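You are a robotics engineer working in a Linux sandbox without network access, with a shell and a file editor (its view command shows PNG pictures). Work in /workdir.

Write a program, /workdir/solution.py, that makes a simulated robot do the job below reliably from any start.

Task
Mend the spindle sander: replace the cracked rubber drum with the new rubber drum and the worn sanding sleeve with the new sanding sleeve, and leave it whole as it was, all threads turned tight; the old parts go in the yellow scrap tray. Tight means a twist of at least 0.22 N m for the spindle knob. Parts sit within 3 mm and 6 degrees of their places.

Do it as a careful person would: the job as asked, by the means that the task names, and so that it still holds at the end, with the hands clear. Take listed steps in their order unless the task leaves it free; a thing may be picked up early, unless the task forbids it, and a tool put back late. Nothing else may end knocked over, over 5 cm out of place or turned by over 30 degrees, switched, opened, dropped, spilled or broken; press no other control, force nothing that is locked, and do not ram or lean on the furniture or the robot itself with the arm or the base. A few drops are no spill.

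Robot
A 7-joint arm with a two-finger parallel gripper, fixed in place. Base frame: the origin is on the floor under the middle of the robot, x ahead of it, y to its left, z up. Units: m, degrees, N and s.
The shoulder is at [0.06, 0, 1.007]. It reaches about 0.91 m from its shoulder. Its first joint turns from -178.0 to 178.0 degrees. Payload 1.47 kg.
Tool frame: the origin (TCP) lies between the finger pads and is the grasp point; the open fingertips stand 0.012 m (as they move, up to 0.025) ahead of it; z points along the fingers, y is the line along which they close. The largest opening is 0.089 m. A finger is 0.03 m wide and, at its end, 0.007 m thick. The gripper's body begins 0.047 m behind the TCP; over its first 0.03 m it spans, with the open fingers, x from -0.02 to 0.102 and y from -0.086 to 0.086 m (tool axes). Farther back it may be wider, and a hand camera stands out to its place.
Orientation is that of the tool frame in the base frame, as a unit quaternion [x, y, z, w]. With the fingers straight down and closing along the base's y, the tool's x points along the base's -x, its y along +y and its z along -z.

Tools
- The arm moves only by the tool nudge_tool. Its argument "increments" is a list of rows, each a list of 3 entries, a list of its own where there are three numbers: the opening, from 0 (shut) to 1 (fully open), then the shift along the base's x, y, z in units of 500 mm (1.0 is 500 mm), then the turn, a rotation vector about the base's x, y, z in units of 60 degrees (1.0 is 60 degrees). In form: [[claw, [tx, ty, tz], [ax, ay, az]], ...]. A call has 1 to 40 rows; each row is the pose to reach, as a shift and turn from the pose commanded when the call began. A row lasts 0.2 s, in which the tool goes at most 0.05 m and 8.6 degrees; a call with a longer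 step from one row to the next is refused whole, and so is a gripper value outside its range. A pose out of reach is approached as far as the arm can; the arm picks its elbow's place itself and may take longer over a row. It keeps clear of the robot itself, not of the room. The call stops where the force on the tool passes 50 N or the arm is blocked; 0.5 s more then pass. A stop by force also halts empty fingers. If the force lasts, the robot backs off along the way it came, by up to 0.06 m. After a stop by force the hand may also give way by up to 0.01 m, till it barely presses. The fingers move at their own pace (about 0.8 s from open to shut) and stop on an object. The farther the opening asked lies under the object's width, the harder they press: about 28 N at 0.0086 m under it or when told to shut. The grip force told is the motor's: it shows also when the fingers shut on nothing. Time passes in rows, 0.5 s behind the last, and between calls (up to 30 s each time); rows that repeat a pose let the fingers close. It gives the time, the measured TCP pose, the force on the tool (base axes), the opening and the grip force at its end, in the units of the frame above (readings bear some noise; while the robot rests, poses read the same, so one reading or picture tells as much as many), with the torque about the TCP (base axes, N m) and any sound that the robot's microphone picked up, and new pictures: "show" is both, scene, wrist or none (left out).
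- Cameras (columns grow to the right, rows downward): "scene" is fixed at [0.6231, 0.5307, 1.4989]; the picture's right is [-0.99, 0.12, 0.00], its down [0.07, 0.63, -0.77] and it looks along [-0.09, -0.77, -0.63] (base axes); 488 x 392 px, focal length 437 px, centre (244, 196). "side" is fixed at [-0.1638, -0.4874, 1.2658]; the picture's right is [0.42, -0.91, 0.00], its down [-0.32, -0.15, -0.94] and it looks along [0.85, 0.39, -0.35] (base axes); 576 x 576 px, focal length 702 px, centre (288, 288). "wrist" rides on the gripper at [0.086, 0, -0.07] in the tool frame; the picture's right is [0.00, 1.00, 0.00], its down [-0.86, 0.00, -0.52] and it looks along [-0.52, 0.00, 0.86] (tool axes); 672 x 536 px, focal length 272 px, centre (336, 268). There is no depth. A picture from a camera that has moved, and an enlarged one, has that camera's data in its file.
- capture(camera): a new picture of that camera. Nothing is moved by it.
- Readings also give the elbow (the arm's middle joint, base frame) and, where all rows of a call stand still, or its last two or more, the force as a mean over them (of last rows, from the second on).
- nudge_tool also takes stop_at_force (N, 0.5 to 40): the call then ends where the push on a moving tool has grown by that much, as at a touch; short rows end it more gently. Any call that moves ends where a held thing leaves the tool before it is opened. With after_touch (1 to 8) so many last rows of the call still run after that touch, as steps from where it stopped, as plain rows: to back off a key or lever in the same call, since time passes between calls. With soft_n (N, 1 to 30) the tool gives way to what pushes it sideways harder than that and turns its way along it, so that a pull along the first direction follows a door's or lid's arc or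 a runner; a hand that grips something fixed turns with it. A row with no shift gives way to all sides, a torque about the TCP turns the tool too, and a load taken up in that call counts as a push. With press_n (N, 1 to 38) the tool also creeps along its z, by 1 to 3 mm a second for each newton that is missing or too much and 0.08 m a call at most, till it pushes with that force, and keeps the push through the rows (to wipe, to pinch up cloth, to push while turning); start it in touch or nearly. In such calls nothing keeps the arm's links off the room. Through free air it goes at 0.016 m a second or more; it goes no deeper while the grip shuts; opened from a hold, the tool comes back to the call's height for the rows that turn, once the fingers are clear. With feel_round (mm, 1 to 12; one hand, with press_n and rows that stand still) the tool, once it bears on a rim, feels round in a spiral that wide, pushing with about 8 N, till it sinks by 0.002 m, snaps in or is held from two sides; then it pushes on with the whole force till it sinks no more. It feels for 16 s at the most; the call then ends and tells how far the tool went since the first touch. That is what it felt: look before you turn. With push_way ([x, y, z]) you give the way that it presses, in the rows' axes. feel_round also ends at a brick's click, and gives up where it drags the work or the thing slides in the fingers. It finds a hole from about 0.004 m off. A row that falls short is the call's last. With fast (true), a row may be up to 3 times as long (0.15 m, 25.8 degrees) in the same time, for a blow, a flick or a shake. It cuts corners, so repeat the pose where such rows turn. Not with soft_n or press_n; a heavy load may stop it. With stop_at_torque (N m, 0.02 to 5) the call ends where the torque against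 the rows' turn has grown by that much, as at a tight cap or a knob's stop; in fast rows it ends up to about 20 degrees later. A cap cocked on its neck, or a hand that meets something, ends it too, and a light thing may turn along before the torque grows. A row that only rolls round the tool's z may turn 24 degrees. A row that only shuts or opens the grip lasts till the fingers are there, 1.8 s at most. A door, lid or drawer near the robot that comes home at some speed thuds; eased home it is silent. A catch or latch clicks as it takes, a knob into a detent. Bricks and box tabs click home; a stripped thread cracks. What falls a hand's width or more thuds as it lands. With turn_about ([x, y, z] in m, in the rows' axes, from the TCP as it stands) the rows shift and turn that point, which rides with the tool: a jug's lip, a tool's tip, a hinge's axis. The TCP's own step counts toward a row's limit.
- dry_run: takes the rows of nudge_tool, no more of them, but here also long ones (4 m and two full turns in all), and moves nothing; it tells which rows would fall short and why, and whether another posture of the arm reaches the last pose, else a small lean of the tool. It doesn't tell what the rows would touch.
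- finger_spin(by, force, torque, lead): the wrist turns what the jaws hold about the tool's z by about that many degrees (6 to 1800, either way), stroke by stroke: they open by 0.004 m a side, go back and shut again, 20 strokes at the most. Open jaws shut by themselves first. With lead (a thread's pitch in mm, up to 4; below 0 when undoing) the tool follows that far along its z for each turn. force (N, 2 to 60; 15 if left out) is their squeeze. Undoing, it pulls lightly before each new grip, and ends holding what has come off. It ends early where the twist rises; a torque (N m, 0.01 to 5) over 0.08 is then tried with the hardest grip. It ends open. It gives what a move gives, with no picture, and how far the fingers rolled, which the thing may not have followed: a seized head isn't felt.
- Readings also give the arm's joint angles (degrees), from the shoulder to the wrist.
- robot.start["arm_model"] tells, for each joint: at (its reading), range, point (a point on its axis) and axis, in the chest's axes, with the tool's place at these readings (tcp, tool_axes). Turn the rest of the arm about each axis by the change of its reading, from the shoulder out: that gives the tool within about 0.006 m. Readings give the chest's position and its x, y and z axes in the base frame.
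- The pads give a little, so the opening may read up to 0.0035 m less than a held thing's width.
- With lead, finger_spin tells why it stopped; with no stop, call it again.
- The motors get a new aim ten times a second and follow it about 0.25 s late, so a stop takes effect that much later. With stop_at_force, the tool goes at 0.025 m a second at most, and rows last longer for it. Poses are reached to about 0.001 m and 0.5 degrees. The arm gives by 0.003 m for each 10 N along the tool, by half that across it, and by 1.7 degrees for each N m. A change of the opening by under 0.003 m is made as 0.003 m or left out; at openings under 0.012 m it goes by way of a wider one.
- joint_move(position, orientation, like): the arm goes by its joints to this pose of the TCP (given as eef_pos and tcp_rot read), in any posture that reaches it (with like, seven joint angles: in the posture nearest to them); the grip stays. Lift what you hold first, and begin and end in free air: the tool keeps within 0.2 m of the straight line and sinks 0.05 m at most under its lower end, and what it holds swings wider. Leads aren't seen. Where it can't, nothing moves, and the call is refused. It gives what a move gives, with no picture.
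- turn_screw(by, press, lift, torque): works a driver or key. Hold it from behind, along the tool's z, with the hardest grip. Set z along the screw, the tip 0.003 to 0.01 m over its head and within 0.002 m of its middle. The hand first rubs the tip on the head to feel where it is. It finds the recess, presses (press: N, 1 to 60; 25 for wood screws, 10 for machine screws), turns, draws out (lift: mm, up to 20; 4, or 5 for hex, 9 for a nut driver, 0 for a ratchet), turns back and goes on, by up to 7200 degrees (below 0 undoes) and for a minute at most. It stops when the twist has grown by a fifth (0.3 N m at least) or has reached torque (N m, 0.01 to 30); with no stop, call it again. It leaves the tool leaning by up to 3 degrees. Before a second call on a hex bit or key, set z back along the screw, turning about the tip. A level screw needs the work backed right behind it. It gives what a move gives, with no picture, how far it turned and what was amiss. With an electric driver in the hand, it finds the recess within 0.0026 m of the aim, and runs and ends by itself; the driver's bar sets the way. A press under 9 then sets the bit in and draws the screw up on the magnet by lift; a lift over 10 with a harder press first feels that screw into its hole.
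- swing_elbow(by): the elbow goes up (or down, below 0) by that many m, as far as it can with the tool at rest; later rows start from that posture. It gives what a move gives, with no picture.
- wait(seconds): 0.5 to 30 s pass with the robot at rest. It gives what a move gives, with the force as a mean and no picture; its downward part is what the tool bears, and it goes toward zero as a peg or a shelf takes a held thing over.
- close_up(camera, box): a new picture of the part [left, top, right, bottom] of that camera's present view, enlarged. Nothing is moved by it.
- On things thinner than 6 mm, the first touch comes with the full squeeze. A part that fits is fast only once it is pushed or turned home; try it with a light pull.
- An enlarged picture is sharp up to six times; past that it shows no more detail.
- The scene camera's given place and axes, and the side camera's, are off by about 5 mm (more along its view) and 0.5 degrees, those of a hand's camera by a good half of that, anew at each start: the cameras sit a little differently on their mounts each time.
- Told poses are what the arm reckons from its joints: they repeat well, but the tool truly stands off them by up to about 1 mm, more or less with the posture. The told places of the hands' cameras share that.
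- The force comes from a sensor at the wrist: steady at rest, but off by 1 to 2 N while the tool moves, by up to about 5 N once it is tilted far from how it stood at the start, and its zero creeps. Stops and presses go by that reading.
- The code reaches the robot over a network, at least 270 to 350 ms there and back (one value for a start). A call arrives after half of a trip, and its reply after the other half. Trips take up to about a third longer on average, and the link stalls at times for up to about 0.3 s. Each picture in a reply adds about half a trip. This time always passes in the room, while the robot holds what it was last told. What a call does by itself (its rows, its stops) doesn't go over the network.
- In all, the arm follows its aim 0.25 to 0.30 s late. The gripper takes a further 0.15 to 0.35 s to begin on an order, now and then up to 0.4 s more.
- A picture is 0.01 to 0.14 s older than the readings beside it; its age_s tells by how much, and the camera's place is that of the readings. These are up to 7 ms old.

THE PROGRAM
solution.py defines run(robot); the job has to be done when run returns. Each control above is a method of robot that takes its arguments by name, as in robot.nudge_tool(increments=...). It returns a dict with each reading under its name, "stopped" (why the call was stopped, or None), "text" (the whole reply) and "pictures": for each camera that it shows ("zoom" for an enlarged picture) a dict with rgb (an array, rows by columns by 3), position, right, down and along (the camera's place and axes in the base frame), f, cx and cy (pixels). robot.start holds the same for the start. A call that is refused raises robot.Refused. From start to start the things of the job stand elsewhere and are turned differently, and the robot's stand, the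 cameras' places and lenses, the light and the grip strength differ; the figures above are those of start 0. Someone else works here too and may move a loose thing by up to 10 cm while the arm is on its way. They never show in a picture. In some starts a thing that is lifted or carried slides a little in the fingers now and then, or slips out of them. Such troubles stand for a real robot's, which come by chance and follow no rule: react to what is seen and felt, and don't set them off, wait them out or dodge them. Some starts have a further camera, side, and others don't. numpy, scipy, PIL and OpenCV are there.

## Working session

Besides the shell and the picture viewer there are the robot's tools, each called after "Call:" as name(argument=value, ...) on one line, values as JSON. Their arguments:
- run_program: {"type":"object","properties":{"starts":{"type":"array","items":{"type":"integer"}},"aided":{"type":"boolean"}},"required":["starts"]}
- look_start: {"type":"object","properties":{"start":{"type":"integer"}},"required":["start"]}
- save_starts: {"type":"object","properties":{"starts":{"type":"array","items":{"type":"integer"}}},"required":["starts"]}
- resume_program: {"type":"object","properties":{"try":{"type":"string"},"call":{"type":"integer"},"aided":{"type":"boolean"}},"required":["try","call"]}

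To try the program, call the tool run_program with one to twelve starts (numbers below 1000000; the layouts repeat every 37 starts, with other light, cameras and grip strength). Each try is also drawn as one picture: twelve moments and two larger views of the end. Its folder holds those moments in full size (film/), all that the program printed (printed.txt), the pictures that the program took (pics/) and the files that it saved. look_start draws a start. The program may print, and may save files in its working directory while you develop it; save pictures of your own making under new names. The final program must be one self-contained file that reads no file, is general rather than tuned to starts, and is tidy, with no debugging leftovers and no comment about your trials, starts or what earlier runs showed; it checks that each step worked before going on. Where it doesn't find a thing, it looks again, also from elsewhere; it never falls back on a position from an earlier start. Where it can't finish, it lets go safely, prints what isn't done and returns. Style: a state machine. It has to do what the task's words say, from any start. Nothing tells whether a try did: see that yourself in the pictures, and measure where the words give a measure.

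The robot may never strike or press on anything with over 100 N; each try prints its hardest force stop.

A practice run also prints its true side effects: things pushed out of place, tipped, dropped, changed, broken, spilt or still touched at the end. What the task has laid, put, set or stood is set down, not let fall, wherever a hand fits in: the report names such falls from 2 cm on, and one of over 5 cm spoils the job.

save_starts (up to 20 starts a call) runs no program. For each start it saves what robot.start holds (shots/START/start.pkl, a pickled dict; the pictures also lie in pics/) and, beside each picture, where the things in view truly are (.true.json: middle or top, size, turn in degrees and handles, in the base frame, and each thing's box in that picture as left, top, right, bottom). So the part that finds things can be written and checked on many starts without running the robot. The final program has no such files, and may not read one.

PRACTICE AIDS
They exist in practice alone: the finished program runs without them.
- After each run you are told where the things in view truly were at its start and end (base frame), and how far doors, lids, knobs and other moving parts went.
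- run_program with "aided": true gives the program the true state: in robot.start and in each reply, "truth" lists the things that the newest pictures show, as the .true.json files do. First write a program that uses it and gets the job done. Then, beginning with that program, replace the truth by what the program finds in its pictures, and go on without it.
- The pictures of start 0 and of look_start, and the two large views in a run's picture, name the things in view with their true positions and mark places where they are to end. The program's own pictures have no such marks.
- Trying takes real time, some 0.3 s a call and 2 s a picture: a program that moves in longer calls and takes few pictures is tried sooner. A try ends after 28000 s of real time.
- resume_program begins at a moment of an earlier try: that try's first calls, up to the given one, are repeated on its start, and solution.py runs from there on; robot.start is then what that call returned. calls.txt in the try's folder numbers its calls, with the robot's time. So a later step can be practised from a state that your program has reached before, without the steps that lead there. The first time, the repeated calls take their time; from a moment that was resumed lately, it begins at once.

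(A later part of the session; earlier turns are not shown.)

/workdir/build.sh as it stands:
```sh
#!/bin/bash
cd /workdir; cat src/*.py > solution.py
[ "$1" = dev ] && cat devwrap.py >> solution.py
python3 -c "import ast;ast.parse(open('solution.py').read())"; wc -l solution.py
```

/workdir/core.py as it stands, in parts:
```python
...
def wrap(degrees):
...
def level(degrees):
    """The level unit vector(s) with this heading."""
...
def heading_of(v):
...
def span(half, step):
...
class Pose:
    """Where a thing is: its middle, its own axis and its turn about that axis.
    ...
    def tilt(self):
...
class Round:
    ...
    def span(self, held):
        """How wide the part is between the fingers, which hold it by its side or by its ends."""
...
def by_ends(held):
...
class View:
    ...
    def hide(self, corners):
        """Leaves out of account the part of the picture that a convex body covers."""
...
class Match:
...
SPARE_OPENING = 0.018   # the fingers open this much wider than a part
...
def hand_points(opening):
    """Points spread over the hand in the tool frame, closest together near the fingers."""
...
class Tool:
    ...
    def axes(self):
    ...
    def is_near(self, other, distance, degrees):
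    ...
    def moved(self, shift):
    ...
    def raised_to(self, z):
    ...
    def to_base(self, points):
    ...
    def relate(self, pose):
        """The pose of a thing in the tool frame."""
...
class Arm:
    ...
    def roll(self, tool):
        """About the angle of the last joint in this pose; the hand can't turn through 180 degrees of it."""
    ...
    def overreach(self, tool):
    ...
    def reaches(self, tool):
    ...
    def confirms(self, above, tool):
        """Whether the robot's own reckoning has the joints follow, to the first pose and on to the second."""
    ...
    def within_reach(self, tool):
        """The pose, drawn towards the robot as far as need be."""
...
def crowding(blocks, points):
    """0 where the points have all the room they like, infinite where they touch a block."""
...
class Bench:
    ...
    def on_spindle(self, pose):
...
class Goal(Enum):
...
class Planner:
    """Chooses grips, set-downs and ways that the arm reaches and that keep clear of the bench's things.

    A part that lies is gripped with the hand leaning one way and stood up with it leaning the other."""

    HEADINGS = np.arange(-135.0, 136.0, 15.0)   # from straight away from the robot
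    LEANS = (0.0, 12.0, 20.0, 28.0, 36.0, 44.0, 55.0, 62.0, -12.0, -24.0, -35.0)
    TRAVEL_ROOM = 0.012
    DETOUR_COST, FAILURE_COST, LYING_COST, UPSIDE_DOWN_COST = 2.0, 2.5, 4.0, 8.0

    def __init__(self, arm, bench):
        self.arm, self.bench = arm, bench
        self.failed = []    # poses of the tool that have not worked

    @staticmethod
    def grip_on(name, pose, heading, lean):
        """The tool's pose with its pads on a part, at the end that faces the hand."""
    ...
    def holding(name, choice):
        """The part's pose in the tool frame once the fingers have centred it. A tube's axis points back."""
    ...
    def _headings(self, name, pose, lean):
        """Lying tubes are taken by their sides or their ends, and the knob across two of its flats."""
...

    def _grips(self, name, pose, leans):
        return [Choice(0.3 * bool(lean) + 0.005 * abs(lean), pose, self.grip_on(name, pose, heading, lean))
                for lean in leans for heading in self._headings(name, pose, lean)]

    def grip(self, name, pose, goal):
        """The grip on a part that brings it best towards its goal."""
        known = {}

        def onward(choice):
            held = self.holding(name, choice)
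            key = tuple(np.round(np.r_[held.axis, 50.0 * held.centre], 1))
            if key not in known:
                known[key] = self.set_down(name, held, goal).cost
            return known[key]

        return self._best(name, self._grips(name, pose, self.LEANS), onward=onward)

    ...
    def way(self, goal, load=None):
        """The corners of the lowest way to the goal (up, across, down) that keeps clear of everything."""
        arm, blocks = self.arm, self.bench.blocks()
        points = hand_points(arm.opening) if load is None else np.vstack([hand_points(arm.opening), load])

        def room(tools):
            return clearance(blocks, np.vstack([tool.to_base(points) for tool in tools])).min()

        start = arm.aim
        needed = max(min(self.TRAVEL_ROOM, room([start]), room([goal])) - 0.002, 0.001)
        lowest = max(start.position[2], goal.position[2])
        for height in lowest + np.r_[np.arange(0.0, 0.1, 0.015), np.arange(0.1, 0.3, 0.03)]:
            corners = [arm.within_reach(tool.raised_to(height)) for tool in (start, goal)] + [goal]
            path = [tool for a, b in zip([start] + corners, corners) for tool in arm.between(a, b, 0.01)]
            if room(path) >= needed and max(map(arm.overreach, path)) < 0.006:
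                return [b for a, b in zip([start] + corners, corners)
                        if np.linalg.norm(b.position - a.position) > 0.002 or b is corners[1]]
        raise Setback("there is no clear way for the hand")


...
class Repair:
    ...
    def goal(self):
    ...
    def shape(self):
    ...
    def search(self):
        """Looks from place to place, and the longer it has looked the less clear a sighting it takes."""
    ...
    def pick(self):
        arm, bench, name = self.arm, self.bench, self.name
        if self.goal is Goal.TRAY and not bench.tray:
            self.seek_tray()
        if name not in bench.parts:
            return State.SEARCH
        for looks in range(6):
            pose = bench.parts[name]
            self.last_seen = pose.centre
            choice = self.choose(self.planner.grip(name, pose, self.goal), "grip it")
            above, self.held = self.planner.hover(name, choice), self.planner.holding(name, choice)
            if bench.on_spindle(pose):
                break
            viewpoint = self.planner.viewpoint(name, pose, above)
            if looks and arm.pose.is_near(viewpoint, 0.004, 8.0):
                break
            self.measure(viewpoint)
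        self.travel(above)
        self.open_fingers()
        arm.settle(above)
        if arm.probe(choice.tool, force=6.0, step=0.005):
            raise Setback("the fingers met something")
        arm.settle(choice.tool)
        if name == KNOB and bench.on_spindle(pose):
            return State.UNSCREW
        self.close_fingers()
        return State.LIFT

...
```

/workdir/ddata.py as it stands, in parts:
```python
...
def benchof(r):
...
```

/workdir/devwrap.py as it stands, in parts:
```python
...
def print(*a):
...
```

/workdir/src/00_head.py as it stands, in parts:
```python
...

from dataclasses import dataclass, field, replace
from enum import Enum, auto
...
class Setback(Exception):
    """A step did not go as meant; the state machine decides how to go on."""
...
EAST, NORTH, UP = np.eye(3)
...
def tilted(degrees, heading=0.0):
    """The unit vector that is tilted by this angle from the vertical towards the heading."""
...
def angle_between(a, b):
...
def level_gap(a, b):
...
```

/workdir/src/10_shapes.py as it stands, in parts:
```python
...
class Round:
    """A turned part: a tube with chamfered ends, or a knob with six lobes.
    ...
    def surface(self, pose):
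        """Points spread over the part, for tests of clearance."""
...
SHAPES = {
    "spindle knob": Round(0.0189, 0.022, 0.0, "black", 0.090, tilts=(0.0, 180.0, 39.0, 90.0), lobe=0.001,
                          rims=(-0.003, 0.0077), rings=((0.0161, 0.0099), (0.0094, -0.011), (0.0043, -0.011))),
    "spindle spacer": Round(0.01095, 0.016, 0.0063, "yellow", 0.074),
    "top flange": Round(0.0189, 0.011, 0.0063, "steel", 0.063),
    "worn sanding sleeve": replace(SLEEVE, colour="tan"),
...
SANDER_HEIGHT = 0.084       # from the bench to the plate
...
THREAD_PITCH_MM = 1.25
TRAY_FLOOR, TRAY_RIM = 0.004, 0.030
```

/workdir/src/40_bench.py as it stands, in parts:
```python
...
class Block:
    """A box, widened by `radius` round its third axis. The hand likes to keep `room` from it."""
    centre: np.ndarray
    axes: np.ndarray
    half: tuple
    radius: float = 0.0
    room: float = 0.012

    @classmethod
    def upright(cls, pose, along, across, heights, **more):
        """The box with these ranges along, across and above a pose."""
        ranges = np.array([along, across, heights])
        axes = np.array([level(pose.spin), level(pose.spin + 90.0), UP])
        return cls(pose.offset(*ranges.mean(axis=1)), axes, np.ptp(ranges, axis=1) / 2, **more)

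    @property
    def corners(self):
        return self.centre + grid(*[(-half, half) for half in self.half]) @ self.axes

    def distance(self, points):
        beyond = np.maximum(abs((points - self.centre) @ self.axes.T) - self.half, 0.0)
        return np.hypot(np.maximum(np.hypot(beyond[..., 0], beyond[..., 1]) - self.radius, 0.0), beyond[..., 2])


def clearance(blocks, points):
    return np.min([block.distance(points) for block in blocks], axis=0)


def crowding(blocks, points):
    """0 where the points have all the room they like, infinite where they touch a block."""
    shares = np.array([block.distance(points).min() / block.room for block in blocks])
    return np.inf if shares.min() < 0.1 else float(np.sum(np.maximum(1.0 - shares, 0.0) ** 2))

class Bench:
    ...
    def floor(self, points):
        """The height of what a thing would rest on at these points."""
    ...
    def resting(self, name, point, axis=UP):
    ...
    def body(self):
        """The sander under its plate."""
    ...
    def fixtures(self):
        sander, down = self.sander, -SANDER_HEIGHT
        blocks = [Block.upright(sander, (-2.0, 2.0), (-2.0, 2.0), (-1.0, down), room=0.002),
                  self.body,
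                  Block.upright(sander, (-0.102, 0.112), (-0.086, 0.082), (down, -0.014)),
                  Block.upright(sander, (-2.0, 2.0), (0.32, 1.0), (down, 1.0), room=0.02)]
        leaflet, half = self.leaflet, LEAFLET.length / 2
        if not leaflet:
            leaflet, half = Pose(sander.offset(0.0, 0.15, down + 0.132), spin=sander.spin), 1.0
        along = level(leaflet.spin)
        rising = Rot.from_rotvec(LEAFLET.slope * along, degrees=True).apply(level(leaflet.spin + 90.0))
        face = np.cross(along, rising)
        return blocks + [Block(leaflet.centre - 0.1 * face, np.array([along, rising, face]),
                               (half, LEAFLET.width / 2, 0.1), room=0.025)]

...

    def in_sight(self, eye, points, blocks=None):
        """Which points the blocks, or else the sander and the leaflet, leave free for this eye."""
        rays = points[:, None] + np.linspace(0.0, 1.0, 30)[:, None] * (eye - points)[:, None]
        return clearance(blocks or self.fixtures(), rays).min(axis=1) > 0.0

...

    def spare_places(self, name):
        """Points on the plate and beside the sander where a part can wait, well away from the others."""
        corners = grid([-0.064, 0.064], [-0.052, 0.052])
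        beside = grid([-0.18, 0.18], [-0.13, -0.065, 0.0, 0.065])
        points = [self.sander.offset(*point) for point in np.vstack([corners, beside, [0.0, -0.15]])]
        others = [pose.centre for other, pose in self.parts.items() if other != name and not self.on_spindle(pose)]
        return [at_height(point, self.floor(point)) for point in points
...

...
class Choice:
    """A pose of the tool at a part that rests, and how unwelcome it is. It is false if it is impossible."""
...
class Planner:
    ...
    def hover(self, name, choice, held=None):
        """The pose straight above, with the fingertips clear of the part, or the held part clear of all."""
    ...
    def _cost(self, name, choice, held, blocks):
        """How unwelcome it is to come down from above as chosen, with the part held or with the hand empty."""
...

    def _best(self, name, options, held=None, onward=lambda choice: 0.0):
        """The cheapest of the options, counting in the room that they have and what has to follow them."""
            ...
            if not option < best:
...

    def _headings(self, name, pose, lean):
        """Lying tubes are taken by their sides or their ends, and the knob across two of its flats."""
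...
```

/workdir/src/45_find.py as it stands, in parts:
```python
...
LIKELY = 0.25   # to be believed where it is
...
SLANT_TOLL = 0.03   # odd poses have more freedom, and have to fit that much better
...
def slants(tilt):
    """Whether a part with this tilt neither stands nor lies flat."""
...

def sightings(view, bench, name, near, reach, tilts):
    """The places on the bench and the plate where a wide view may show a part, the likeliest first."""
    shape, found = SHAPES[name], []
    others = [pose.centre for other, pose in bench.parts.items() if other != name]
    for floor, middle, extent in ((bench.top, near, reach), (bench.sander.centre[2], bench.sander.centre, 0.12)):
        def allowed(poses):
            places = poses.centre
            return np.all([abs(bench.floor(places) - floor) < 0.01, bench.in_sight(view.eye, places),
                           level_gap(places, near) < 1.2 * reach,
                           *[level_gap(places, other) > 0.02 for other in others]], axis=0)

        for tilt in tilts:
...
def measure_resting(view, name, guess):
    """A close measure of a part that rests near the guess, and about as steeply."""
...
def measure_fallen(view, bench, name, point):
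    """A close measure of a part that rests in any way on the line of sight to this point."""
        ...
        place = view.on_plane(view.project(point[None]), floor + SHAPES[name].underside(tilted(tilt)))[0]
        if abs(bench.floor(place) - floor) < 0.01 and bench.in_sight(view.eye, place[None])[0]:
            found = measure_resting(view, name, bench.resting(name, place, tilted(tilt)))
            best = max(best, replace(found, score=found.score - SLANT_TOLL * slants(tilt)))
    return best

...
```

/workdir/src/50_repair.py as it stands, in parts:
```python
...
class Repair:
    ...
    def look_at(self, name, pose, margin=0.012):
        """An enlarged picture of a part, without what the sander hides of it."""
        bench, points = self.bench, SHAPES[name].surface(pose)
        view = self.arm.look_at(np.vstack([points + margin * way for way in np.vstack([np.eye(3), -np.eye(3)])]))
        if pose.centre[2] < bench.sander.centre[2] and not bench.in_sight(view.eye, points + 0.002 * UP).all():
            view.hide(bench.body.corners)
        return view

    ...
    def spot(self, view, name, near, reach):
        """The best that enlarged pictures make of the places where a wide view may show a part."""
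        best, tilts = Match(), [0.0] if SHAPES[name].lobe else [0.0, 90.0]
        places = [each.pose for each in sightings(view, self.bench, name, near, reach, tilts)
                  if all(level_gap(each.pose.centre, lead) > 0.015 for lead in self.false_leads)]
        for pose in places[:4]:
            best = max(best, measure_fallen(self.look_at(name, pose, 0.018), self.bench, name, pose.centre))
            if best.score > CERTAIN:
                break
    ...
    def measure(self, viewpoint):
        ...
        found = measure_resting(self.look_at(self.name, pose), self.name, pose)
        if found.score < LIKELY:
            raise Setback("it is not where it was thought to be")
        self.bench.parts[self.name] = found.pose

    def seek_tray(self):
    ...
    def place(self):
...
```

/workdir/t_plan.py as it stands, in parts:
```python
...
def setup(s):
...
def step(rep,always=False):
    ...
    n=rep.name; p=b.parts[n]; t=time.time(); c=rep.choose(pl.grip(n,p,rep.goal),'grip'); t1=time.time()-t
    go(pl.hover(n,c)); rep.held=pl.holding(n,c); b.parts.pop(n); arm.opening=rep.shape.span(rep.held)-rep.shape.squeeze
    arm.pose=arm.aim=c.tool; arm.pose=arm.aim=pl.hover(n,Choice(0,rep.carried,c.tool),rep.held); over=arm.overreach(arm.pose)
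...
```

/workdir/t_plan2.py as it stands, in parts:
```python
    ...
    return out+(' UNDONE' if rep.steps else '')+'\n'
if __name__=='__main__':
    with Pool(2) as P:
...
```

```bash
cd /workdir && python3 - <<'E'
import re
def sub(f,a,b,n=1):
    s=open(f).read(); assert s.count(a)>=1,(f,a); assert n!=1 or s.count(a)==1,(f,a,s.count(a)); open(f,'w').write(s.replace(a,b))
f='src/00_head.py'
sub(f,"from dataclasses import","import heapq\nfrom dataclasses import")
f='src/10_shapes.py'
sub(f,"tilts=(0.0, 180.0, 39.0, 90.0)","tilts=(0.0, 180.0, 39.0)")
sub(f,'Round(0.0189, 0.011, 0.0063, "steel", 0.063)','Round(0.0189, 0.011, 0.0063, "steel", 0.063, tilts=(0.0,))')
sub(f,"TRAY_FLOOR, TRAY_RIM = 0.004, 0.030\n","""TRAY_FLOOR, TRAY_RIM = 0.004, 0.030

# The sander's housing, foot, dust port and switch: their ranges along, across and over the plate's middle.
SANDER_BOXES = [((-0.08, 0.08), (-0.07, 0.07), (-SANDER_HEIGHT, -0.014)),
                ((-0.10, 0.10), (-0.054, 0.054), (-SANDER_HEIGHT, -0.079)),
                ((0.08, 0.111), (0.003, 0.037), (-0.062, -0.026)),
                ((0.03, 0.068), (-0.08, -0.07), (-0.062, -0.022))]
""")
f='src/40_bench.py'
sub(f,'''beyond[..., 2])


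def clearance''','''beyond[..., 2])

    def hides(self, eye, points):
        """Which of the points lie in the block or behind it, for this eye."""
        half = self.half + 0.9 * self.radius * (EAST + NORTH)
        start, run = self.axes @ (eye - self.centre), (points - eye) @ self.axes.T + 1e-9
        enters, leaves = np.sort([(-half - start) / run, (half - start) / run], axis=0)
        return np.maximum(enters.max(axis=-1), 0.0) < np.minimum(leaves.min(axis=-1), 1.0)


def clearance''')
s=open(f).read()
a=s.index("    @property\n    def body(self):"); b=s.index("        leaflet, half = self.leaflet")
s=s[:a]+'''    def casing(self):
        plate = Block.upright(self.sander, (-0.09, 0.09), (-0.08, 0.08), (-0.014, 0.0), room=0.003)
        return [plate] + [Block.upright(self.sander, *ranges) for ranges in SANDER_BOXES]

    def fixtures(self):
        """The sander, the bench's top, the wall behind it and the leaflet."""
        sander, down = self.sander, -SANDER_HEIGHT
        blocks = self.casing() + [Block.upright(sander, (-2.0, 2.0), (-2.0, 2.0), (-1.0, down), room=0.002),
                                  Block.upright(sander, (-2.0, 2.0), (0.32, 1.0), (down, 1.0), room=0.02)]
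'''+s[b:]
a=s.index("    def in_sight(self"); b=s.index("    def spare_places")
s=s[:a]+'''    def in_sight(self, eye, name, points, blocks=None):
        """Which points of a loose part the other things leave free for this eye."""
        return ~np.any([block.hides(eye, points) for block in blocks or self.blocks(without=[name])], axis=0)

    def hidden_share(self, eye, name, pose, blocks=None):
        points = pose.centre + 0.8 * (SHAPES[name].surface(pose)[::2] - pose.centre)
        return 1.0 - np.mean(self.in_sight(eye, name, points, blocks))

'''+s[b:]
a=s.index("    def _best(self"); b=s.index("    def _headings")
s=s[:a]+'''    def _confirmed(self, name, choice, held):
        """0 if the joints can take the chosen pose, which is in doubt only where the hand leans far."""
        upright = angle_between(choice.tool.axes[2], -UP) < 30.0
        return 0.0 if upright or self.arm.confirms(self.hover(name, choice, held), choice.tool) else np.inf

    def _best(self, name, options, held=None, onward=None):
        """The cheapest of the options, counting in the room that they have and what has to follow them.

        The costs are added one by one, always to the option that is the cheapest so far."""
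        blocks = self.bench.blocks(without=[name])
        costs = [lambda choice: self._cost(name, choice, held, blocks)]
        if onward:
            costs += [onward, lambda choice: self._confirmed(name, choice, held)]
        queue = sorted((option.cost, len(costs), index) for index, option in enumerate(options))
        while queue and queue[0][0] < np.inf:
            cost, left, index = heapq.heappop(queue)
            if not left:
                return replace(options[index], cost=cost)
            heapq.heappush(queue, (cost + costs[-left](options[index]), left - 1, index))
        return Choice()

'''+s[b:]
open(f,'w').write(s)
f='src/45_find.py'
sub(f,'''def sightings(view, bench, name, near, reach, tilts):''','''def sightings(view, bench, name, near, reach, tilts):''')
sub(f,'''    shape, found = SHAPES[name], []
    others = [pose.centre for other, pose in bench.parts.items() if other != name]
''','''    shape, found = SHAPES[name], []
''')
sub(f,'''            return np.all([abs(bench.floor(places) - floor) < 0.01, bench.in_sight(view.eye, places),
                           level_gap(places, near) < 1.2 * reach,
                           *[level_gap(places, other) > 0.02 for other in others]], axis=0)
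''','''            return ((abs(bench.floor(places) - floor) < 0.01) & (level_gap(places, near) < 1.2 * reach)
                    & bench.in_sight(view.eye, name, places))
''')
sub(f,'''        if abs(bench.floor(place) - floor) < 0.01 and bench.in_sight(view.eye, place[None])[0]:
            found = measure_resting(view, name, bench.resting(name, place, tilted(tilt)))
            best = max(best, replace(found, score=found.score - SLANT_TOLL * slants(tilt)))
''','''        if abs(bench.floor(place) - floor) < 0.01:
            found = measure_resting(view, name, bench.resting(name, place, tilted(tilt)))
            if found.pose and bench.hidden_share(view.eye, name, found.pose) < 0.6:
                best = max(best, replace(found, score=found.score - SLANT_TOLL * slants(tilt)))
''')
f='src/50_repair.py'
sub(f,'''        bench, points = self.bench, SHAPES[name].surface(pose)
        view = self.arm.look_at(np.vstack([points + margin * way for way in np.vstack([np.eye(3), -np.eye(3)])]))
        if pose.centre[2] < bench.sander.centre[2] and not bench.in_sight(view.eye, points + 0.002 * UP).all():
            view.hide(bench.body.corners)
''','''        points = SHAPES[name].surface(pose)
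        view = self.arm.look_at(np.vstack([points + margin * way for way in np.vstack([np.eye(3), -np.eye(3)])]))
        for block in self.bench.casing():
            if block.hides(view.eye, points[block.distance(points) > 0.003]).any():
                view.hide(block.corners)
''')
sub(f,'''        best, tilts = Match(), [0.0] if SHAPES[name].lobe else [0.0, 90.0]
        places = [each.pose for each in sightings(view, self.bench, name, near, reach, tilts)
                  if all(level_gap(each.pose.centre, lead) > 0.015 for lead in self.false_leads)]
        for pose in places[:4]:
            best = max(best, measure_fallen(self.look_at(name, pose, 0.018), self.bench, name, pose.centre))
''','''        def doubted(found):
            leads = sum(level_gap(found.pose.centre, lead) < 0.015 for lead in self.false_leads) if found.pose else 0
            return replace(found, score=found.score * 0.7 ** leads)

        best, tilts = Match(), [tilt for tilt in SHAPES[name].tilts if tilt in (0.0, 90.0)]
        for each in sorted(map(doubted, sightings(view, self.bench, name, near, reach, tilts)), reverse=True)[:4]:
            close_view = self.look_at(name, each.pose, 0.018)
            best = max(best, doubted(measure_fallen(close_view, self.bench, name, each.pose.centre)))
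''')
sub(f,'''        if found.score < LIKELY:
            raise Setback("it is not where it was thought to be")
''','''        if found.score < LIKELY:
            self.false_leads.append(pose.centre)
            raise Setback("it is not where it was thought to be")
''')
E
cat dev.py | head -30; ./build.sh dev; OMP_NUM_THREADS=1 python3 t_plan2.py 2>&1 | cut -c1-200
```

```text
import glob,pickle,json,numpy as np,cv2
def source(): return ''.join(open(f).read() for f in sorted(glob.glob('/workdir/src/*.py')))
open('/workdir/core.py','w').write(source())
from core import *
from mont import mont
def loadp(f):
    d=pickle.load(open(f,'rb')); return list(d['pictures'].values())[0],d
def loadpng(f):
    p=json.load(open(f[:-4]+'.json')); p['rgb']=cv2.imread(f)[...,::-1].copy(); return p
def tru(d,n):
    for t in d['truth']:
        if t['name']==n: return t
def draw(view,shape,pose,im=None,gamma=0.6,col=(0,255,0)):
    if im is None: im=(255*(view.rgb/255.)**gamma).astype(np.uint8).copy()
    for pts,vis in shape.outline(pose.stacked(),view.eye):
        for (u,v),k in zip(view.project(pts)[0],vis[0]):
            if k and abs(u)<3000 and abs(v)<3000: cv2.circle(im,(int(round(u*16)),int(round(v*16))),16,col,-1,cv2.LINE_AA,4)
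    return im
import re
def picmap(d):
    calls=[int(m.group(1)) for l in open(d+'/log.txt') if (m:=re.match(r'#(\d+) (capture|close_up)',l))]
    files=[f for f in sorted(glob.glob(d+'/pics/*.png'),key=lambda f:int(f.split('/')[-1].split('_')[0])) if not f.split('/')[-1].startswith('000')]
    return dict(zip(calls,files))
def recs(pattern,name=None,who=None):
    for d in sorted(glob.glob(pattern)):
        try: rec=pickle.load(open(d+'/rec.pkl','rb'))
        except FileNotFoundError: continue
        pm=picmap(d)
        for r in rec:
            if (name is None or r['name']==name) and (who is None or r['who'] in who) and r['calls'][0] in pm:
1885 solution.py
cracked ru 13 t90 (-0.16,-0.02,-0.06) ax-8 d0.58 TRAY FAIL there is no room to grip UNDONE
cracked ru 14 t90 (-0.19,-0.03,-0.06) ax66 d0.62 TRAY |  r-68 l20>l20 t90 c1.53,0.31 0.6s
cracked ru 16 t90 (-0.13,0.07,-0.07) ax44 d0.58  FAIL there is no room to grip UNDONE
cracked ru 18 t90 (-0.28,0.03,-0.07) ax21 d0.66  |  r-21 l0>l0 t90 c0.36,0.31 0.8s
cracked ru 19 t90 (-0.13,-0.01,-0.07) ax-38 d0.69  FAIL there is no room to grip UNDONE
cracked ru 21 t90 (-0.08,-0.06,0.02) ax-9 d0.45  |  r9 l0>l0 t90 c0.39,0.31 0.4s
cracked ru 22 t74 (-0.12,0.09,-0.06) ax-21 d0.62  FAIL there is no room to grip UNDONE
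cracked ru 24 t90 (-0.11,-0.11,-0.07) ax-36 d0.53  |  r38 l55>l-35 t0 c0.76,0.18 3.0s
cracked ru 25 t79 (-0.22,0.03,-0.06) ax45 d0.66  |  r-47 l20>l9 t90 c6.74,6.66 2.5s (0.00,-0.15) |  r132 l-24>l62 t0 c0.60,0.14 7.3s
new rubber 13 t90 (0.18,0.23,-0.07) ax7 d0.77  |  r-7 l12>l12 t90 c6.69,6.29 0.8s (0.18,0.07) |  r73 l-24>l62 t0 c2.49,2.07 1.6s (0.18,0.07) |  r-90 l0>l0 t0 c0.00,0.00 0.1s
new rubber 14 t90 (0.26,0.09,-0.07) ax71 d0.63  |  r-69 l-24>l62 t0 c2.44,2.00 3.1s (0.18,-0.13) |  r-60 l0>l0 t0 c0.01,0.01 0.1s
new rubber 16 t90 (0.21,0.20,-0.07) ax3 d0.70  |  r-93 l0E>l0 t90 c6.26,6.30 7.1s (0.18,0.07) |  r133 l-24>l62 t0 c2.54,2.05 5.1s (0.18,0.00) |  r0 l0>l0 t0 c0.04,0.04 0.1s
new rubber 19 t90 (0.14,0.29,-0.07) ax2 d0.92  FAIL there is no room to grip UNDONE
new rubber 22 t90 (0.14,-0.16,-0.07) ax27 d0.32  |  r-29 l55>l-35 t0 c2.60,2.01 1.8s (0.18,-0.13) |  r-15 l0>l0 t0 c0.03,0.03 0.1s
new rubber 24 t90 (0.20,0.09,-0.07) ax48 d0.62  |  r-48 l0>l0 t90 c6.25,6.27 1.9s (0.18,-0.13) |  r-101 l-24>l62 t0 c2.42,2.00 2.9s (0.18,-0.13) |  r-105 l0>l0 t0 c0.01,0.01 0.1s
new sandin 13 t90 (0.08,-0.07,0.02) ax-14 d0.47  |  r15 l55>l-35 t0 c2.63,2.04 1.5s (-0.00,-0.15) |  r120 l0>l0 t0 c0.01,0.01 0.1s
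new sandin 15 t90 (0.03,-0.13,-0.07) ax-9 d0.41  |  r10 l55>l-35 t0 c2.61,2.04 1.3s (0.00,-0.15) |  r-90 l0>l0 t0 c0.00,0.00 0.1s
new sandin 21 t79 (0.11,0.08,-0.07) ax-57 d0.57  FAIL there is no room to grip UNDONE
new sandin 24 t90 (0.12,0.06,-0.07) ax-13 d0.60  FAIL there is no room to grip UNDONE
new sandin 25 t90 (0.24,-0.08,-0.07) ax39 d0.47  |  r139 l-24>l62 t0 c2.52,2.03 2.3s (0.18,-0.13) |  r60 l0>l0 t0 c0.01,0.01 0.1s
new sandin 26 t90 (0.27,0.08,-0.07) ax119 d0.65  |  r-117 l-24>l62 t0 c2.45,2.27 1.5s (0.18,-0.13) |  r-120 l0>l0 t0 c0.01,0.01 0.1s
spindle kn 14 t180 (0.12,-0.20,-0.07) ax36 d0.34  |  r-94 l-24>l62 t90 c4.76,4.24 5.5s (0.18,-0.13) |  r-89 l-24>l62 t0 c0.42,0.00 1.1s (0.18,-0.13)
spindle kn 16 t180 (0.10,0.08,-0.07) ax48 d0.57  FAIL there is no room to grip UNDONE
spindle kn 22 t180 (0.07,0.02,0.01) ax40 d0.50  FAIL there is no clear way for the hand UNDONE
spindle kn 25 t180 (0.07,0.04,0.01) ax41 d0.58  |  r63 l-24>l62 t90 c4.81,4.63 5.6s (0.18,-0.13) |  r44 l-24>l62 t0 c0.42,0.00 1.2s (0.18,-0.13)
spindle kn 26 t39 (-0.12,-0.02,-0.07) ax137 d0.54  FAIL there is no room to grip UNDONE
spindle sp 16 t90 (0.05,-0.07,0.01) ax140 d0.41  |  r-139 l-24>l62 t0 c0.55,0.12 4.9s (0.06,-0.05)
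spindle sp 19 t90 (-0.04,-0.01,0.01) ax42 d0.65  FAIL there is no room to grip UNDONE
spindle sp 26 t90 (-0.01,-0.07,0.01) ax-58 d0.47  |  r-121 l-24>l62 t0 c0.45,0.02 1.0s (-0.00,-0.15)
worn sandi 14 t63 (-0.19,-0.08,-0.05) ax82 d0.58 TRAY |  r-80 l0>l62 t0 c1.43,0.04 0.3s
worn sandi 16 t90 (-0.07,0.01,0.02) ax61 d0.51  |  r-59 l-24>l62 t0 c0.47,0.02 0.8s
worn sandi 18 t65 (-0.19,-0.15,-0.05) ax106 d0.46 TRAY |  r-109 l28>l3 t90 c0.94,0.32 0.2s
worn sandi 19 t90 (-0.21,0.01,-0.06) ax75 d0.74 TRAY FAIL there is no room to grip UNDONE
worn sandi 21 t90 (-0.20,0.02,-0.06) ax24 d0.57 TRAY FAIL there is no room to grip UNDONE
worn sandi 22 t59 (-0.23,-0.00,-0.05) ax57 d0.59 TRAY |  r-55 l0>l59 t0 c0.29,0.02 0.3s
worn sandi 25 t90 (-0.20,-0.07,-0.06) ax71 d0.57 TRAY |  r-71 l0>l0 t90 c0.32,0.32 0.3s
```

```bash
cd /workdir && cat > t_p4.py <<'E'
from t_plan2 import *
import itertools
CASES=[('cracked ru',16),('cracked ru',19),('cracked ru',22),('new sandin',21),('new sandin',24),('spindle kn',16),('spindle kn',26),('spindle sp',19),('cracked ru',13),('worn sandi',21),('worn sandi',19)]
def one(k):
    r,o=best[k]; n=r['name']; s=int(r['dir'].split('start')[1]); p=Pose(**o[2])
    if (n[:10],s) not in CASES: return ''
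    rep=setup(s); b=benchof(r); rep.bench=b; pl=rep.planner=Planner(rep.arm,b); b.parts[n]=p; arm=rep.arm; e=p.centre-b.sander.centre
    out=f"{n} {s} ({e@level(b.sander.spin):.3f},{e@level(b.sander.spin+90):.3f}) axis-from-u {wrap(heading_of(p.axis)-b.sander.spin):.0f} tilt {p.tilt:.0f}\n"
    blocks=b.blocks([n]); sh=SHAPES[n]; res={}
    for lean in pl.LEANS:
      for h0 in pl._headings(n,p,lean):
        for dh,dx,spare,obl in itertools.product((0,-20,20),(0,-.008,.008),(.018,.010),(0,1)):
            if obl and not lean: continue
            t=pl.grip_on(n,p,h0+dh,lean); t=t.moved(dx*level(h0+dh)); ab=pl.hover(n,Choice(0,p,t))
            if obl: ab=t.moved(-t.axes[2]*(ab.position[2]-t.position[2])/-t.axes[2][2])
            if not(arm.reaches(t) and arm.reaches(ab)): continue
            w=sh.span(t.relate(p)); extra=(sh.width if by_ends(t.relate(p)) else 0.03)*np.sin(np.radians(abs(dh)))
            hand=t.to_base(hand_points(round(w+spare+extra,3)))
            c=crowding(blocks,np.vstack([hand+x*(ab.position-t.position) for x in (0,.33,.66,1)]))
            key=(abs(dh)>0,abs(dx)>0,spare<.015,bool(obl))
            if c<res.get(key,(np.inf,))[0]: res[key]=(round(c,2),lean,by_ends(t.relate(p)))
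    nm=lambda k:''.join(c for c,x in zip('HXNO',k) if x) or '-'
    return out+'   '+' '.join(f"{nm(k)}:{v[0]}/l{v[1]:.0f}{'E'*int(v[2])}" for k,v in sorted(res.items(),key=lambda kv:sum(kv[0])) if sum(k)<=2 or len(res)<4)+'\n'
if __name__=='__main__':
    with Pool(2) as P:
        for o in P.imap(one,sorted(best)): print(o,end='',flush=True)
E
OMP_NUM_THREADS=1 python3 t_p4.py
```

```text
cracked rubber drum 13 (-0.162,-0.022) axis-from-u 111 tilt 90
   H:0.0/l12E HN:0.0/l12E HO:0.0/l12E HX:0.0/l12E XN:1.25/l-12
cracked rubber drum 16 (-0.130,0.069) axis-from-u 153 tilt 90
   
cracked rubber drum 19 (-0.126,-0.013) axis-from-u 77 tilt 90
   N:1.58/l0E H:0.28/l0E HN:0.25/l0E HX:0.0/l0E HO:1.39/l44
cracked rubber drum 22 (-0.123,0.092) axis-from-u 91 tilt 74
   
new sanding sleeve 21 (0.114,0.083) axis-from-u 28 tilt 79
   
new sanding sleeve 24 (0.119,0.059) axis-from-u 86 tilt 90
   H:0.36/l12E HX:0.0/l12E HO:0.15/l-12E HN:0.48/l12E
spindle knob 16 (0.095,0.085) axis-from-u 135 tilt 180
   
spindle knob 26 (-0.118,-0.019) axis-from-u -113 tilt 39
   
spindle spacer 19 (-0.036,-0.013) axis-from-u 151 tilt 90
   H:0.0/l-12 HX:0.0/l-12 HO:0.0/l-12 HN:0.0/l-12
worn sanding sleeve 19 (-0.214,0.005) axis-from-u -164 tilt 90
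   H:0.0/l12E HO:0.0/l12E HX:0.0/l12 HN:0.0/l12E
worn sanding sleeve 21 (-0.198,0.019) axis-from-u 142 tilt 90
   X:0.62/l0 H:0.0/l12E XN:0.08/l0 HN:0.08/l-12E HO:0.0/l12E HX:0.0/l12E
```

```bash
cd /workdir && cat > t_p3.py <<'E'
from t_plan2 import *
for k in sorted(best):
    r,o=best[k]; n=r['name']; s=int(r['dir'].split('start')[1]); p=Pose(**o[2])
    if (n[:10],s) not in [('cracked ru',16),('cracked ru',22),('new sandin',21),('spindle kn',16),('spindle kn',26)]: continue
    rep=setup(s); b=benchof(r); rep.bench=b; pl=rep.planner=Planner(rep.arm,b); b.parts[n]=p; arm=rep.arm; e=p.centre-b.sander.centre
    uv=lambda q:((q-b.sander.centre)@np.array([level(b.sander.spin),level(b.sander.spin+90)]).T).round(3)
    print(n,s,uv(p.centre),f"axis-from-u {wrap(heading_of(p.axis)-b.sander.spin):.0f} tilt {p.tilt:.0f} tray",uv(b.tray.centre),round(wrap(b.tray.spin-b.sander.spin)),'leaf',uv(b.leaflet.centre),round(wrap(b.leaflet.spin-b.sander.spin)))
    blocks=b.blocks([n]); names=['plate','hous','foot','port','sw','bench','wall','leaf','spindle']+['tray']*4+[x for x in b.parts if x!=n]; res=[]
    for c in pl._grips(n,p,pl.LEANS):
        ab=pl.hover(n,c)
        if not(arm.reaches(c.tool) and arm.reaches(ab)): continue
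        hp=hand_points(SHAPES[n].span(c.tool.relate(p))+SPARE_OPENING); hand=c.tool.to_base(hp)
        d=np.array([np.min([k.distance(hand+sh*(ab.position-c.tool.position)) for sh in (0,.5,1)],axis=0)<0.1*k.room for k in blocks])
        res.append((int(d.any(0).sum()),round(wrap(c.tool.heading-b.sander.spin)),round(angle_between(c.tool.axes[2],-UP)*np.sign(c.tool.axes[0][2]+1e-6)),bool(by_ends(c.tool.relate(p))),[(names[i],int(x.sum()),hp[x][:,2].max().round(3).item()) for i,x in enumerate(d) if x.any()]))
    for x in sorted(res)[:3]: print('    ',x)
E
OMP_NUM_THREADS=1 python3 t_p3.py
```

```text
cracked rubber drum 16 [-0.13   0.069] axis-from-u 153 tilt 90 tray [-0.201 -0.017] -171 leaf [-0.128  0.169] 2
     (19, 153, 0, False, [('leaf', 16, 0.024), ('tray', 3, 0.024)])
     (25, 153, 12, False, [('plate', 16, 0.024), ('hous', 7, -0.027), ('leaf', 1, 0.024), ('worn sanding sleeve', 4, -0.08)])
     (26, -27, 0, False, [('leaf', 16, 0.024), ('tray', 3, 0.024), ('worn sanding sleeve', 7, -0.06)])
cracked rubber drum 22 [-0.123  0.092] axis-from-u 91 tilt 74 tray [-0.192 -0.044] -171 leaf [-0.067  0.195] 1
     (14, 91, 12, False, [('plate', 2, -0.047), ('leaf', 12, 0.024)])
     (25, 91, 0, False, [('leaf', 25, 0.024)])
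     (40, 91, -12, False, [('leaf', 40, 0.024)])
new sanding sleeve 21 [0.114 0.083] axis-from-u 28 tilt 79 tray [-0.203 -0.021] -177 leaf [-0.11  0.2 ] 1
     (7, -152, 36, False, [('new rubber drum', 7, -0.008)])
     (8, -152, 28, False, [('new rubber drum', 8, -0.008)])
     (8, 28, -35, False, [('new rubber drum', 8, -0.008)])
spindle knob 16 [0.095 0.085] axis-from-u 135 tilt 180 tray [-0.201 -0.017] -171 leaf [-0.128  0.169] 2
     (17, 175, 62, False, [('plate', 4, 0.024), ('hous', 4, 0.024), ('foot', 1, 0.024), ('port', 4, -0.008), ('leaf', 4, 0.024), ('new rubber drum', 1, -0.09)])
     (18, 175, 55, False, [('plate', 5, 0.024), ('hous', 4, 0.024), ('foot', 1, 0.024), ('port', 5, -0.008), ('leaf', 4, 0.024)])
     (19, 55, 12, False, [('plate', 9, -0.047), ('hous', 2, -0.047), ('leaf', 10, 0.024)])
spindle knob 26 [-0.118 -0.019] axis-from-u -113 tilt 39 tray [-0.247 -0.03 ] 146 leaf [-0.134  0.186] 1
     (26, 67, 62, False, [('plate', 14, 0.024), ('hous', 10, 0.024), ('foot', 2, 0.024), ('tray', 4, -0.008)])
     (28, 67, 55, False, [('plate', 16, 0.024), ('hous', 12, 0.024), ('foot', 2, 0.024), ('tray', 3, -0.008)])
     (35, 67, 44, False, [('plate', 21, 0.024), ('hous', 15, 0.024), ('foot', 2, 0.024), ('tray', 1, -0.008)])
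```

```bash
cd /workdir && cat > ed.py <<'E'
def sub(f,a,b):
    f='/workdir/src/'+f+'.py'; s=open(f).read(); assert s.count(a)==1,(f,a,s.count(a)); open(f,'w').write(s.replace(a,b))
def between(f,a,b,new):
    f='/workdir/src/'+f+'.py'; s=open(f).read(); assert s.count(a)==1,(f,a,s.count(a)); i=s.index(a); j=s.index(b,i) if b else len(s); open(f,'w').write(s[:i]+new+s[j:])
E
python3 - <<'E'
from ed import *
between('40_bench','        start = arm.aim\n',None,'''        start, best, most = arm.aim, None, 0.001
        wanted = min(self.TRAVEL_ROOM, room([start]), room([goal])) - 0.002
        lowest = max(start.position[2], goal.position[2])
        for height in lowest + np.r_[np.arange(0.0, 0.1, 0.015), np.arange(0.1, 0.3, 0.03)]:
            corners = [arm.within_reach(tool.raised_to(height)) for tool in (start, goal)] + [goal]
            legs = list(zip([start] + corners, corners))
            path = [tool for a, b in legs for tool in arm.between(a, b, 0.01)]
            free = room(path) if max(map(arm.overreach, path)) < 0.006 else 0.0
            if free > most:
                best, most = [b for a, b in legs if not b.is_near(a, 0.002, 0.5)], free
                if free >= wanted:
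                    break
        if best is None:
            raise Setback("there is no clear way for the hand")
        return best
''')
between('40_bench','    def _grips(self','    def grip(self','''    def _grips(self, name, pose, leans):
        """Where room is short, a part that lies may be taken askew: the fingers turn it as they close."""
        skews = [0.0] if pose.stands or SHAPES[name].lobe else [0.0, 15.0, -15.0]
        return [Choice(0.3 * bool(lean) + 0.005 * abs(lean) + self.SKEW_COST * bool(skew), pose,
                       self.grip_on(name, pose, heading + skew, lean))
                for lean, skew in grid(leans, skews) for heading in self._headings(name, pose, lean)]

''')
sub('40_bench','DETOUR_COST, FAILURE_COST, LYING_COST, UPSIDE_DOWN_COST = 2.0, 2.5, 4.0, 8.0','SKEW_COST, DETOUR_COST, FAILURE_COST, LYING_COST, UPSIDE_DOWN_COST = 0.7, 2.0, 2.5, 4.0, 8.0')
E
export OMP_NUM_THREADS=1; python3 t_plan2.py 2>&1 | cut -c1-220 | grep -E "cracked ru (13|16|19|22)|new rubber|sandin 2[14]|kn 22|sp 19|sandi (19|21)"; python3 t_plan.py 2>&1 | cut -c1-200 | awk 'NR%4==0 || /FAIL/'
```

```text
cracked ru 13 t90 (-0.16,-0.02,-0.06) ax-8 d0.58 TRAY |  r-68 l-12E>l0 t90 c1.43,0.36 2.2s
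cracked ru 16 t90 (-0.13,0.07,-0.07) ax44 d0.58  FAIL there is no room to grip UNDONE
cracked ru 19 t90 (-0.13,-0.01,-0.07) ax-38 d0.69  |  r-67 l0E>l0 t90 c1.22,0.37 0.4s
cracked ru 22 t74 (-0.12,0.09,-0.06) ax-21 d0.62  FAIL there is no room to grip UNDONE
new rubber 13 t90 (0.18,0.23,-0.07) ax7 d0.77  |  r-23 l55>l-35 t0 c3.30,2.03 1.6s (0.18,0.07) |  r60 l0>l0 t0 c0.01,0.01 0.1s
new rubber 14 t90 (0.26,0.09,-0.07) ax71 d0.63  |  r-69 l-24>l62 t0 c2.44,2.00 6.3s (0.18,-0.13) |  r-60 l0>l0 t0 c0.01,0.01 0.1s
new rubber 16 t90 (0.21,0.20,-0.07) ax3 d0.70  |  r-18 l55>l-35 t0 c3.33,2.03 15.7s (0.18,0.07) |  r45 l0>l0 t0 c0.02,0.02 0.1s
new rubber 19 t90 (0.14,0.29,-0.07) ax2 d0.92  FAIL there is no room to grip UNDONE
new rubber 22 t90 (0.14,-0.16,-0.07) ax27 d0.32  |  r-29 l55>l-35 t0 c2.60,2.01 3.9s (0.18,-0.13) |  r-15 l0>l0 t0 c0.03,0.03 0.1s
new rubber 24 t90 (0.20,0.09,-0.07) ax48 d0.62  |  r-61 l-24>l62 t0 c3.70,2.00 4.6s (0.18,-0.13) |  r-60 l0>l0 t0 c0.01,0.01 0.1s
new sandin 21 t79 (0.11,0.08,-0.07) ax-57 d0.57  FAIL there is no room to grip UNDONE
new sandin 24 t90 (0.12,0.06,-0.07) ax-13 d0.60  FAIL there is no room to grip UNDONE
spindle kn 22 t180 (0.07,0.02,0.01) ax40 d0.50  FAIL there is no clear way for the hand UNDONE
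spindle sp 19 t90 (-0.04,-0.01,0.01) ax42 d0.65  |  r-57 l-12>l-12 t90 c5.31,4.44 0.4s (-0.00,-0.15) |  r-74 l-24>l62 t0 c0.44,0.02 1.0s (-0.00,-0.15)
worn sandi 19 t90 (-0.21,0.01,-0.06) ax75 d0.74 TRAY |  r32 l12E>l0 t90 c1.48,0.39 0.8s
worn sandi 21 t90 (-0.20,0.02,-0.06) ax24 d0.57 TRAY FAIL there is no room to grip UNDONE
 3 (0.06,-0.05) (-0.06,-0.05) (0.06,0.05) 2.3s
 7 (0.06,-0.05) (-0.06,-0.05) (0.06,0.05) 2.4s
11 (0.06,-0.05) (-0.06,-0.05) (0.06,0.05) | cracked  r-90 l12>l12 t0 c0.40,0.04 0.7s 2.9s
15 (0.06,-0.05) (-0.06,-0.05) (0.06,0.05) 2.5s
19 (-0.06,-0.05) (0.06,0.05) (0.00,-0.15) 2.7s
23 (0.06,-0.05) (-0.06,-0.05) (0.06,0.05) 2.6s
27 (0.06,-0.05) (-0.06,-0.05) (0.06,0.05) | new rubb r-60 l12>l12 t0 c2.55,2.00 2.5s (0.18,0.06) | new rubb r-60 l0>l0 t0 c0.01,0.01 0.1s o0.005 5.2s
31 (0.06,-0.05) (-0.06,-0.05) (0.06,0.05) 2.4s
35 (0.06,-0.05) (-0.06,-0.05) (0.06,0.05) | cracked  r-90 l12>l12 t0 c0.41,0.05 0.9s 3.4s
```

```bash
cd /workdir && cat > t_p5.py <<'E'
from t_plan2 import *
for k in sorted(best):
    r,o=best[k]; n=r['name']; s=int(r['dir'].split('start')[1]); p=Pose(**o[2])
    if (n[:10],s) not in [('spindle kn',22)]: continue
    rep=setup(s); b=benchof(r); rep.bench=b; pl=rep.planner=Planner(rep.arm,b); b.parts[n]=p; arm=rep.arm
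    rep.steps=[(n,Goal.ASIDE)]
    w=pl.way
    def way(goal,load=None):
        pts=hand_points(arm.opening); B=b.blocks()
        print('way',arm.opening,[ (round(clearance(B,t.to_base(pts)).min(),4), round(arm.overreach(t),3), round(arm.roll(t)), round(angle_between(t.axes[2],-UP)), t.position.round(3)) for t in (arm.aim,goal)])
        return w(goal,load)
    pl.way=way
    try:
        for i in range(3): print(step(rep,True))
    except Setback as e: print(e)
E
OMP_NUM_THREADS=1 python3 t_p5.py
```

```text
way 0.089 [(np.float64(0.122), np.float64(-0.15), -88, 0, array([ 0.449, -0.223,  1.074])), (np.float64(0.0004), np.float64(-0.085), 15, 24, array([ 0.449, -0.324,  0.89 ]))]
there is no clear way for the hand
```

```bash
cd /workdir && python3 - <<'E'
from ed import *
sub('50_repair','''self.planner.holding(name, choice)
            if bench.on_spindle(pose):''','''self.planner.holding(name, choice)
            arm.opening = min(arm.opening, self.shape.span(self.held) + SPARE_OPENING)
            if bench.on_spindle(pose):''')
E
sed -i 's/    go(pl.hover(n,c)); rep.held=pl.holding(n,c);/    rep.held=pl.holding(n,c); arm.opening=min(arm.opening,rep.shape.span(rep.held)+SPARE_OPENING); go(pl.hover(n,c));/' t_plan.py
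export OMP_NUM_THREADS=1; python3 t_plan2.py "spindle kn" | cut -c1-200; time python3 t_drop.py | cut -c1-130 | awk '{print}' > v/drop2.txt; wc -l v/drop2.txt; python3 - <<'E'
import re
bad=0
for l in open('/workdir/v/drop2.txt'):
    m=re.search(r'rank *(-?\d+)/.* w([\d.]+) other([\d.]+) close ([\d.]+) tilt(-?\d+) err\[(.*)\]',l)
    if not m: print('NONE',l.strip()); continue
    e=max(abs(int(x)) for x in m.group(6).split())
    if int(m.group(1)) not in (0,1,2,3) or float(m.group(4))<.4 or e>4: print(l.strip()); bad+=1
print(bad)
E
```

```text
spindle kn 14 t180 (0.12,-0.20,-0.07) ax36 d0.34  |  r-94 l-24>l62 t90 c4.76,4.24 5.6s (0.18,-0.13) |  r-89 l-24>l62 t0 c0.42,0.00 1.2s (0.18,-0.13)
spindle kn 16 t180 (0.10,0.08,-0.07) ax48 d0.57  FAIL there is no room to grip UNDONE
spindle kn 22 t180 (0.07,0.02,0.01) ax40 d0.50  |  r15 l-24>l62 t90 c4.79,4.56 5.8s (0.00,-0.15) |  r45 l0>l0 t90 c4.28,4.27 2.1s (0.00,-0.15) |  r45 l0>l0 t90 c4.27,4.27 2.0s (0.00,-0.15) |  r45 l0>l
spindle kn 25 t180 (0.07,0.04,0.01) ax41 d0.58  |  r63 l-24>l62 t90 c4.81,4.63 5.6s (0.18,-0.13) |  r44 l-24>l62 t0 c0.42,0.00 1.2s (0.18,-0.13)
spindle kn 26 t39 (-0.12,-0.02,-0.07) ax137 d0.54  FAIL there is no room to grip UNDONE
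96 v/drop2.txt
cracked rubb 16 #155 tt 90 rank 0/15 w0.43 other0.38 close 0.38 tilt90 err[0 0 0] 3+3s
cracked rubb 22 #160 tt102 rank 6/14 w0.25 other0.40 close 0.39 tilt74 err[ 1 -1 -1] 5+3s
cracked rubb 22 #164 tt102 rank 0/16 w0.44 other0.35 close 0.36 tilt90 err[-1  2 -5] 5+3s
NONE cracked rubb 25 #156 tt 90 rank-1/17 w0.00 other0.67 close 0.00 tilt-1 err 4+0s
cracked rubb 25 #160 tt 90 rank 1/ 9 w0.28 other0.32 close 0.34 tilt79 err[1 1 7] 3+3s
spindle knob 16 # 52 tt180 rank-1/ 5 w0.00 other0.20 close 0.05 tilt0 err[-7 41 84] 1+2s
spindle knob 26 # 52 tt 39 rank 0/ 3 w0.36 other0.19 close 0.39 tilt39 err[0 0 0] 1+3s
spindle knob 26 # 56 tt 39 rank 0/ 2 w0.37 other0.17 close 0.37 tilt39 err[0 0 0] 0+3s
worn sanding 13 #159 tt141 rank 0/16 w0.42 other0.36 close 0.38 tilt90 err[-11   4 -33] 4+3s
worn sanding 13 #163 tt141 rank 1/ 9 w0.35 other0.39 close 0.32 tilt90 err[ 13  -9 -33] 4+3s
worn sanding 15 #136 tt  0 rank-1/11 w0.00 other0.44 close 0.49 tilt0 err[ 0 -1 -1] 4+4s
NONE worn sanding 19 #168 tt 90 rank-1/11 w0.00 other0.38 close 0.00 tilt-1 err 3+0s
10
real	4m29.197s
user	8m35.312s
sys	0m11.100s
```

```bash
cd /workdir && python3 - <<'E'
from ed import *
between('40_bench','''            return 0.5 * self._best(name, self._grips(name, pose, [0.0]''','''        return self._best(name, options, held, onward)''','''            grips = self._grips(name, pose, [0.0] if pose.tilt < 10.0 else [55.0, -35.0])
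            if SHAPES[name].lobe and not pose.stands:
                grips = [grip for grip in grips if grip.tool.axes[2] @ pose.axis < 0.0]
            return 0.5 * self._best(name, grips).cost

''')
E
export OMP_NUM_THREADS=1; python3 t_plan2.py "spindle kn" | cut -c1-200; ./build.sh dev && echo "_DROP.update(chance=0.3, most=3)" >> solution.py
```

```text
spindle kn 14 t180 (0.12,-0.20,-0.07) ax36 d0.34  |  r-94 l-24>l62 t90 c4.97,4.24 5.9s (0.18,-0.13) |  r-89 l-24>l62 t0 c0.42,0.00 0.9s (0.18,-0.13)
spindle kn 16 t180 (0.10,0.08,-0.07) ax48 d0.57  FAIL there is no room to grip UNDONE
spindle kn 22 t180 (0.07,0.02,0.01) ax40 d0.50  |  r15 l-24>l62 t90 c5.04,4.60 6.0s (0.18,-0.13) |  r-119 l-24>l62 t0 c0.49,0.02 0.3s (0.18,-0.13)
spindle kn 25 t180 (0.07,0.04,0.01) ax41 d0.58  |  r63 l-24>l62 t90 c5.07,4.63 6.1s (0.18,-0.13) |  r44 l-24>l62 t0 c0.42,0.00 1.0s (0.18,-0.13)
spindle kn 26 t39 (-0.12,-0.02,-0.07) ax137 d0.54  FAIL there is no room to grip UNDONE
1897 solution.py
```

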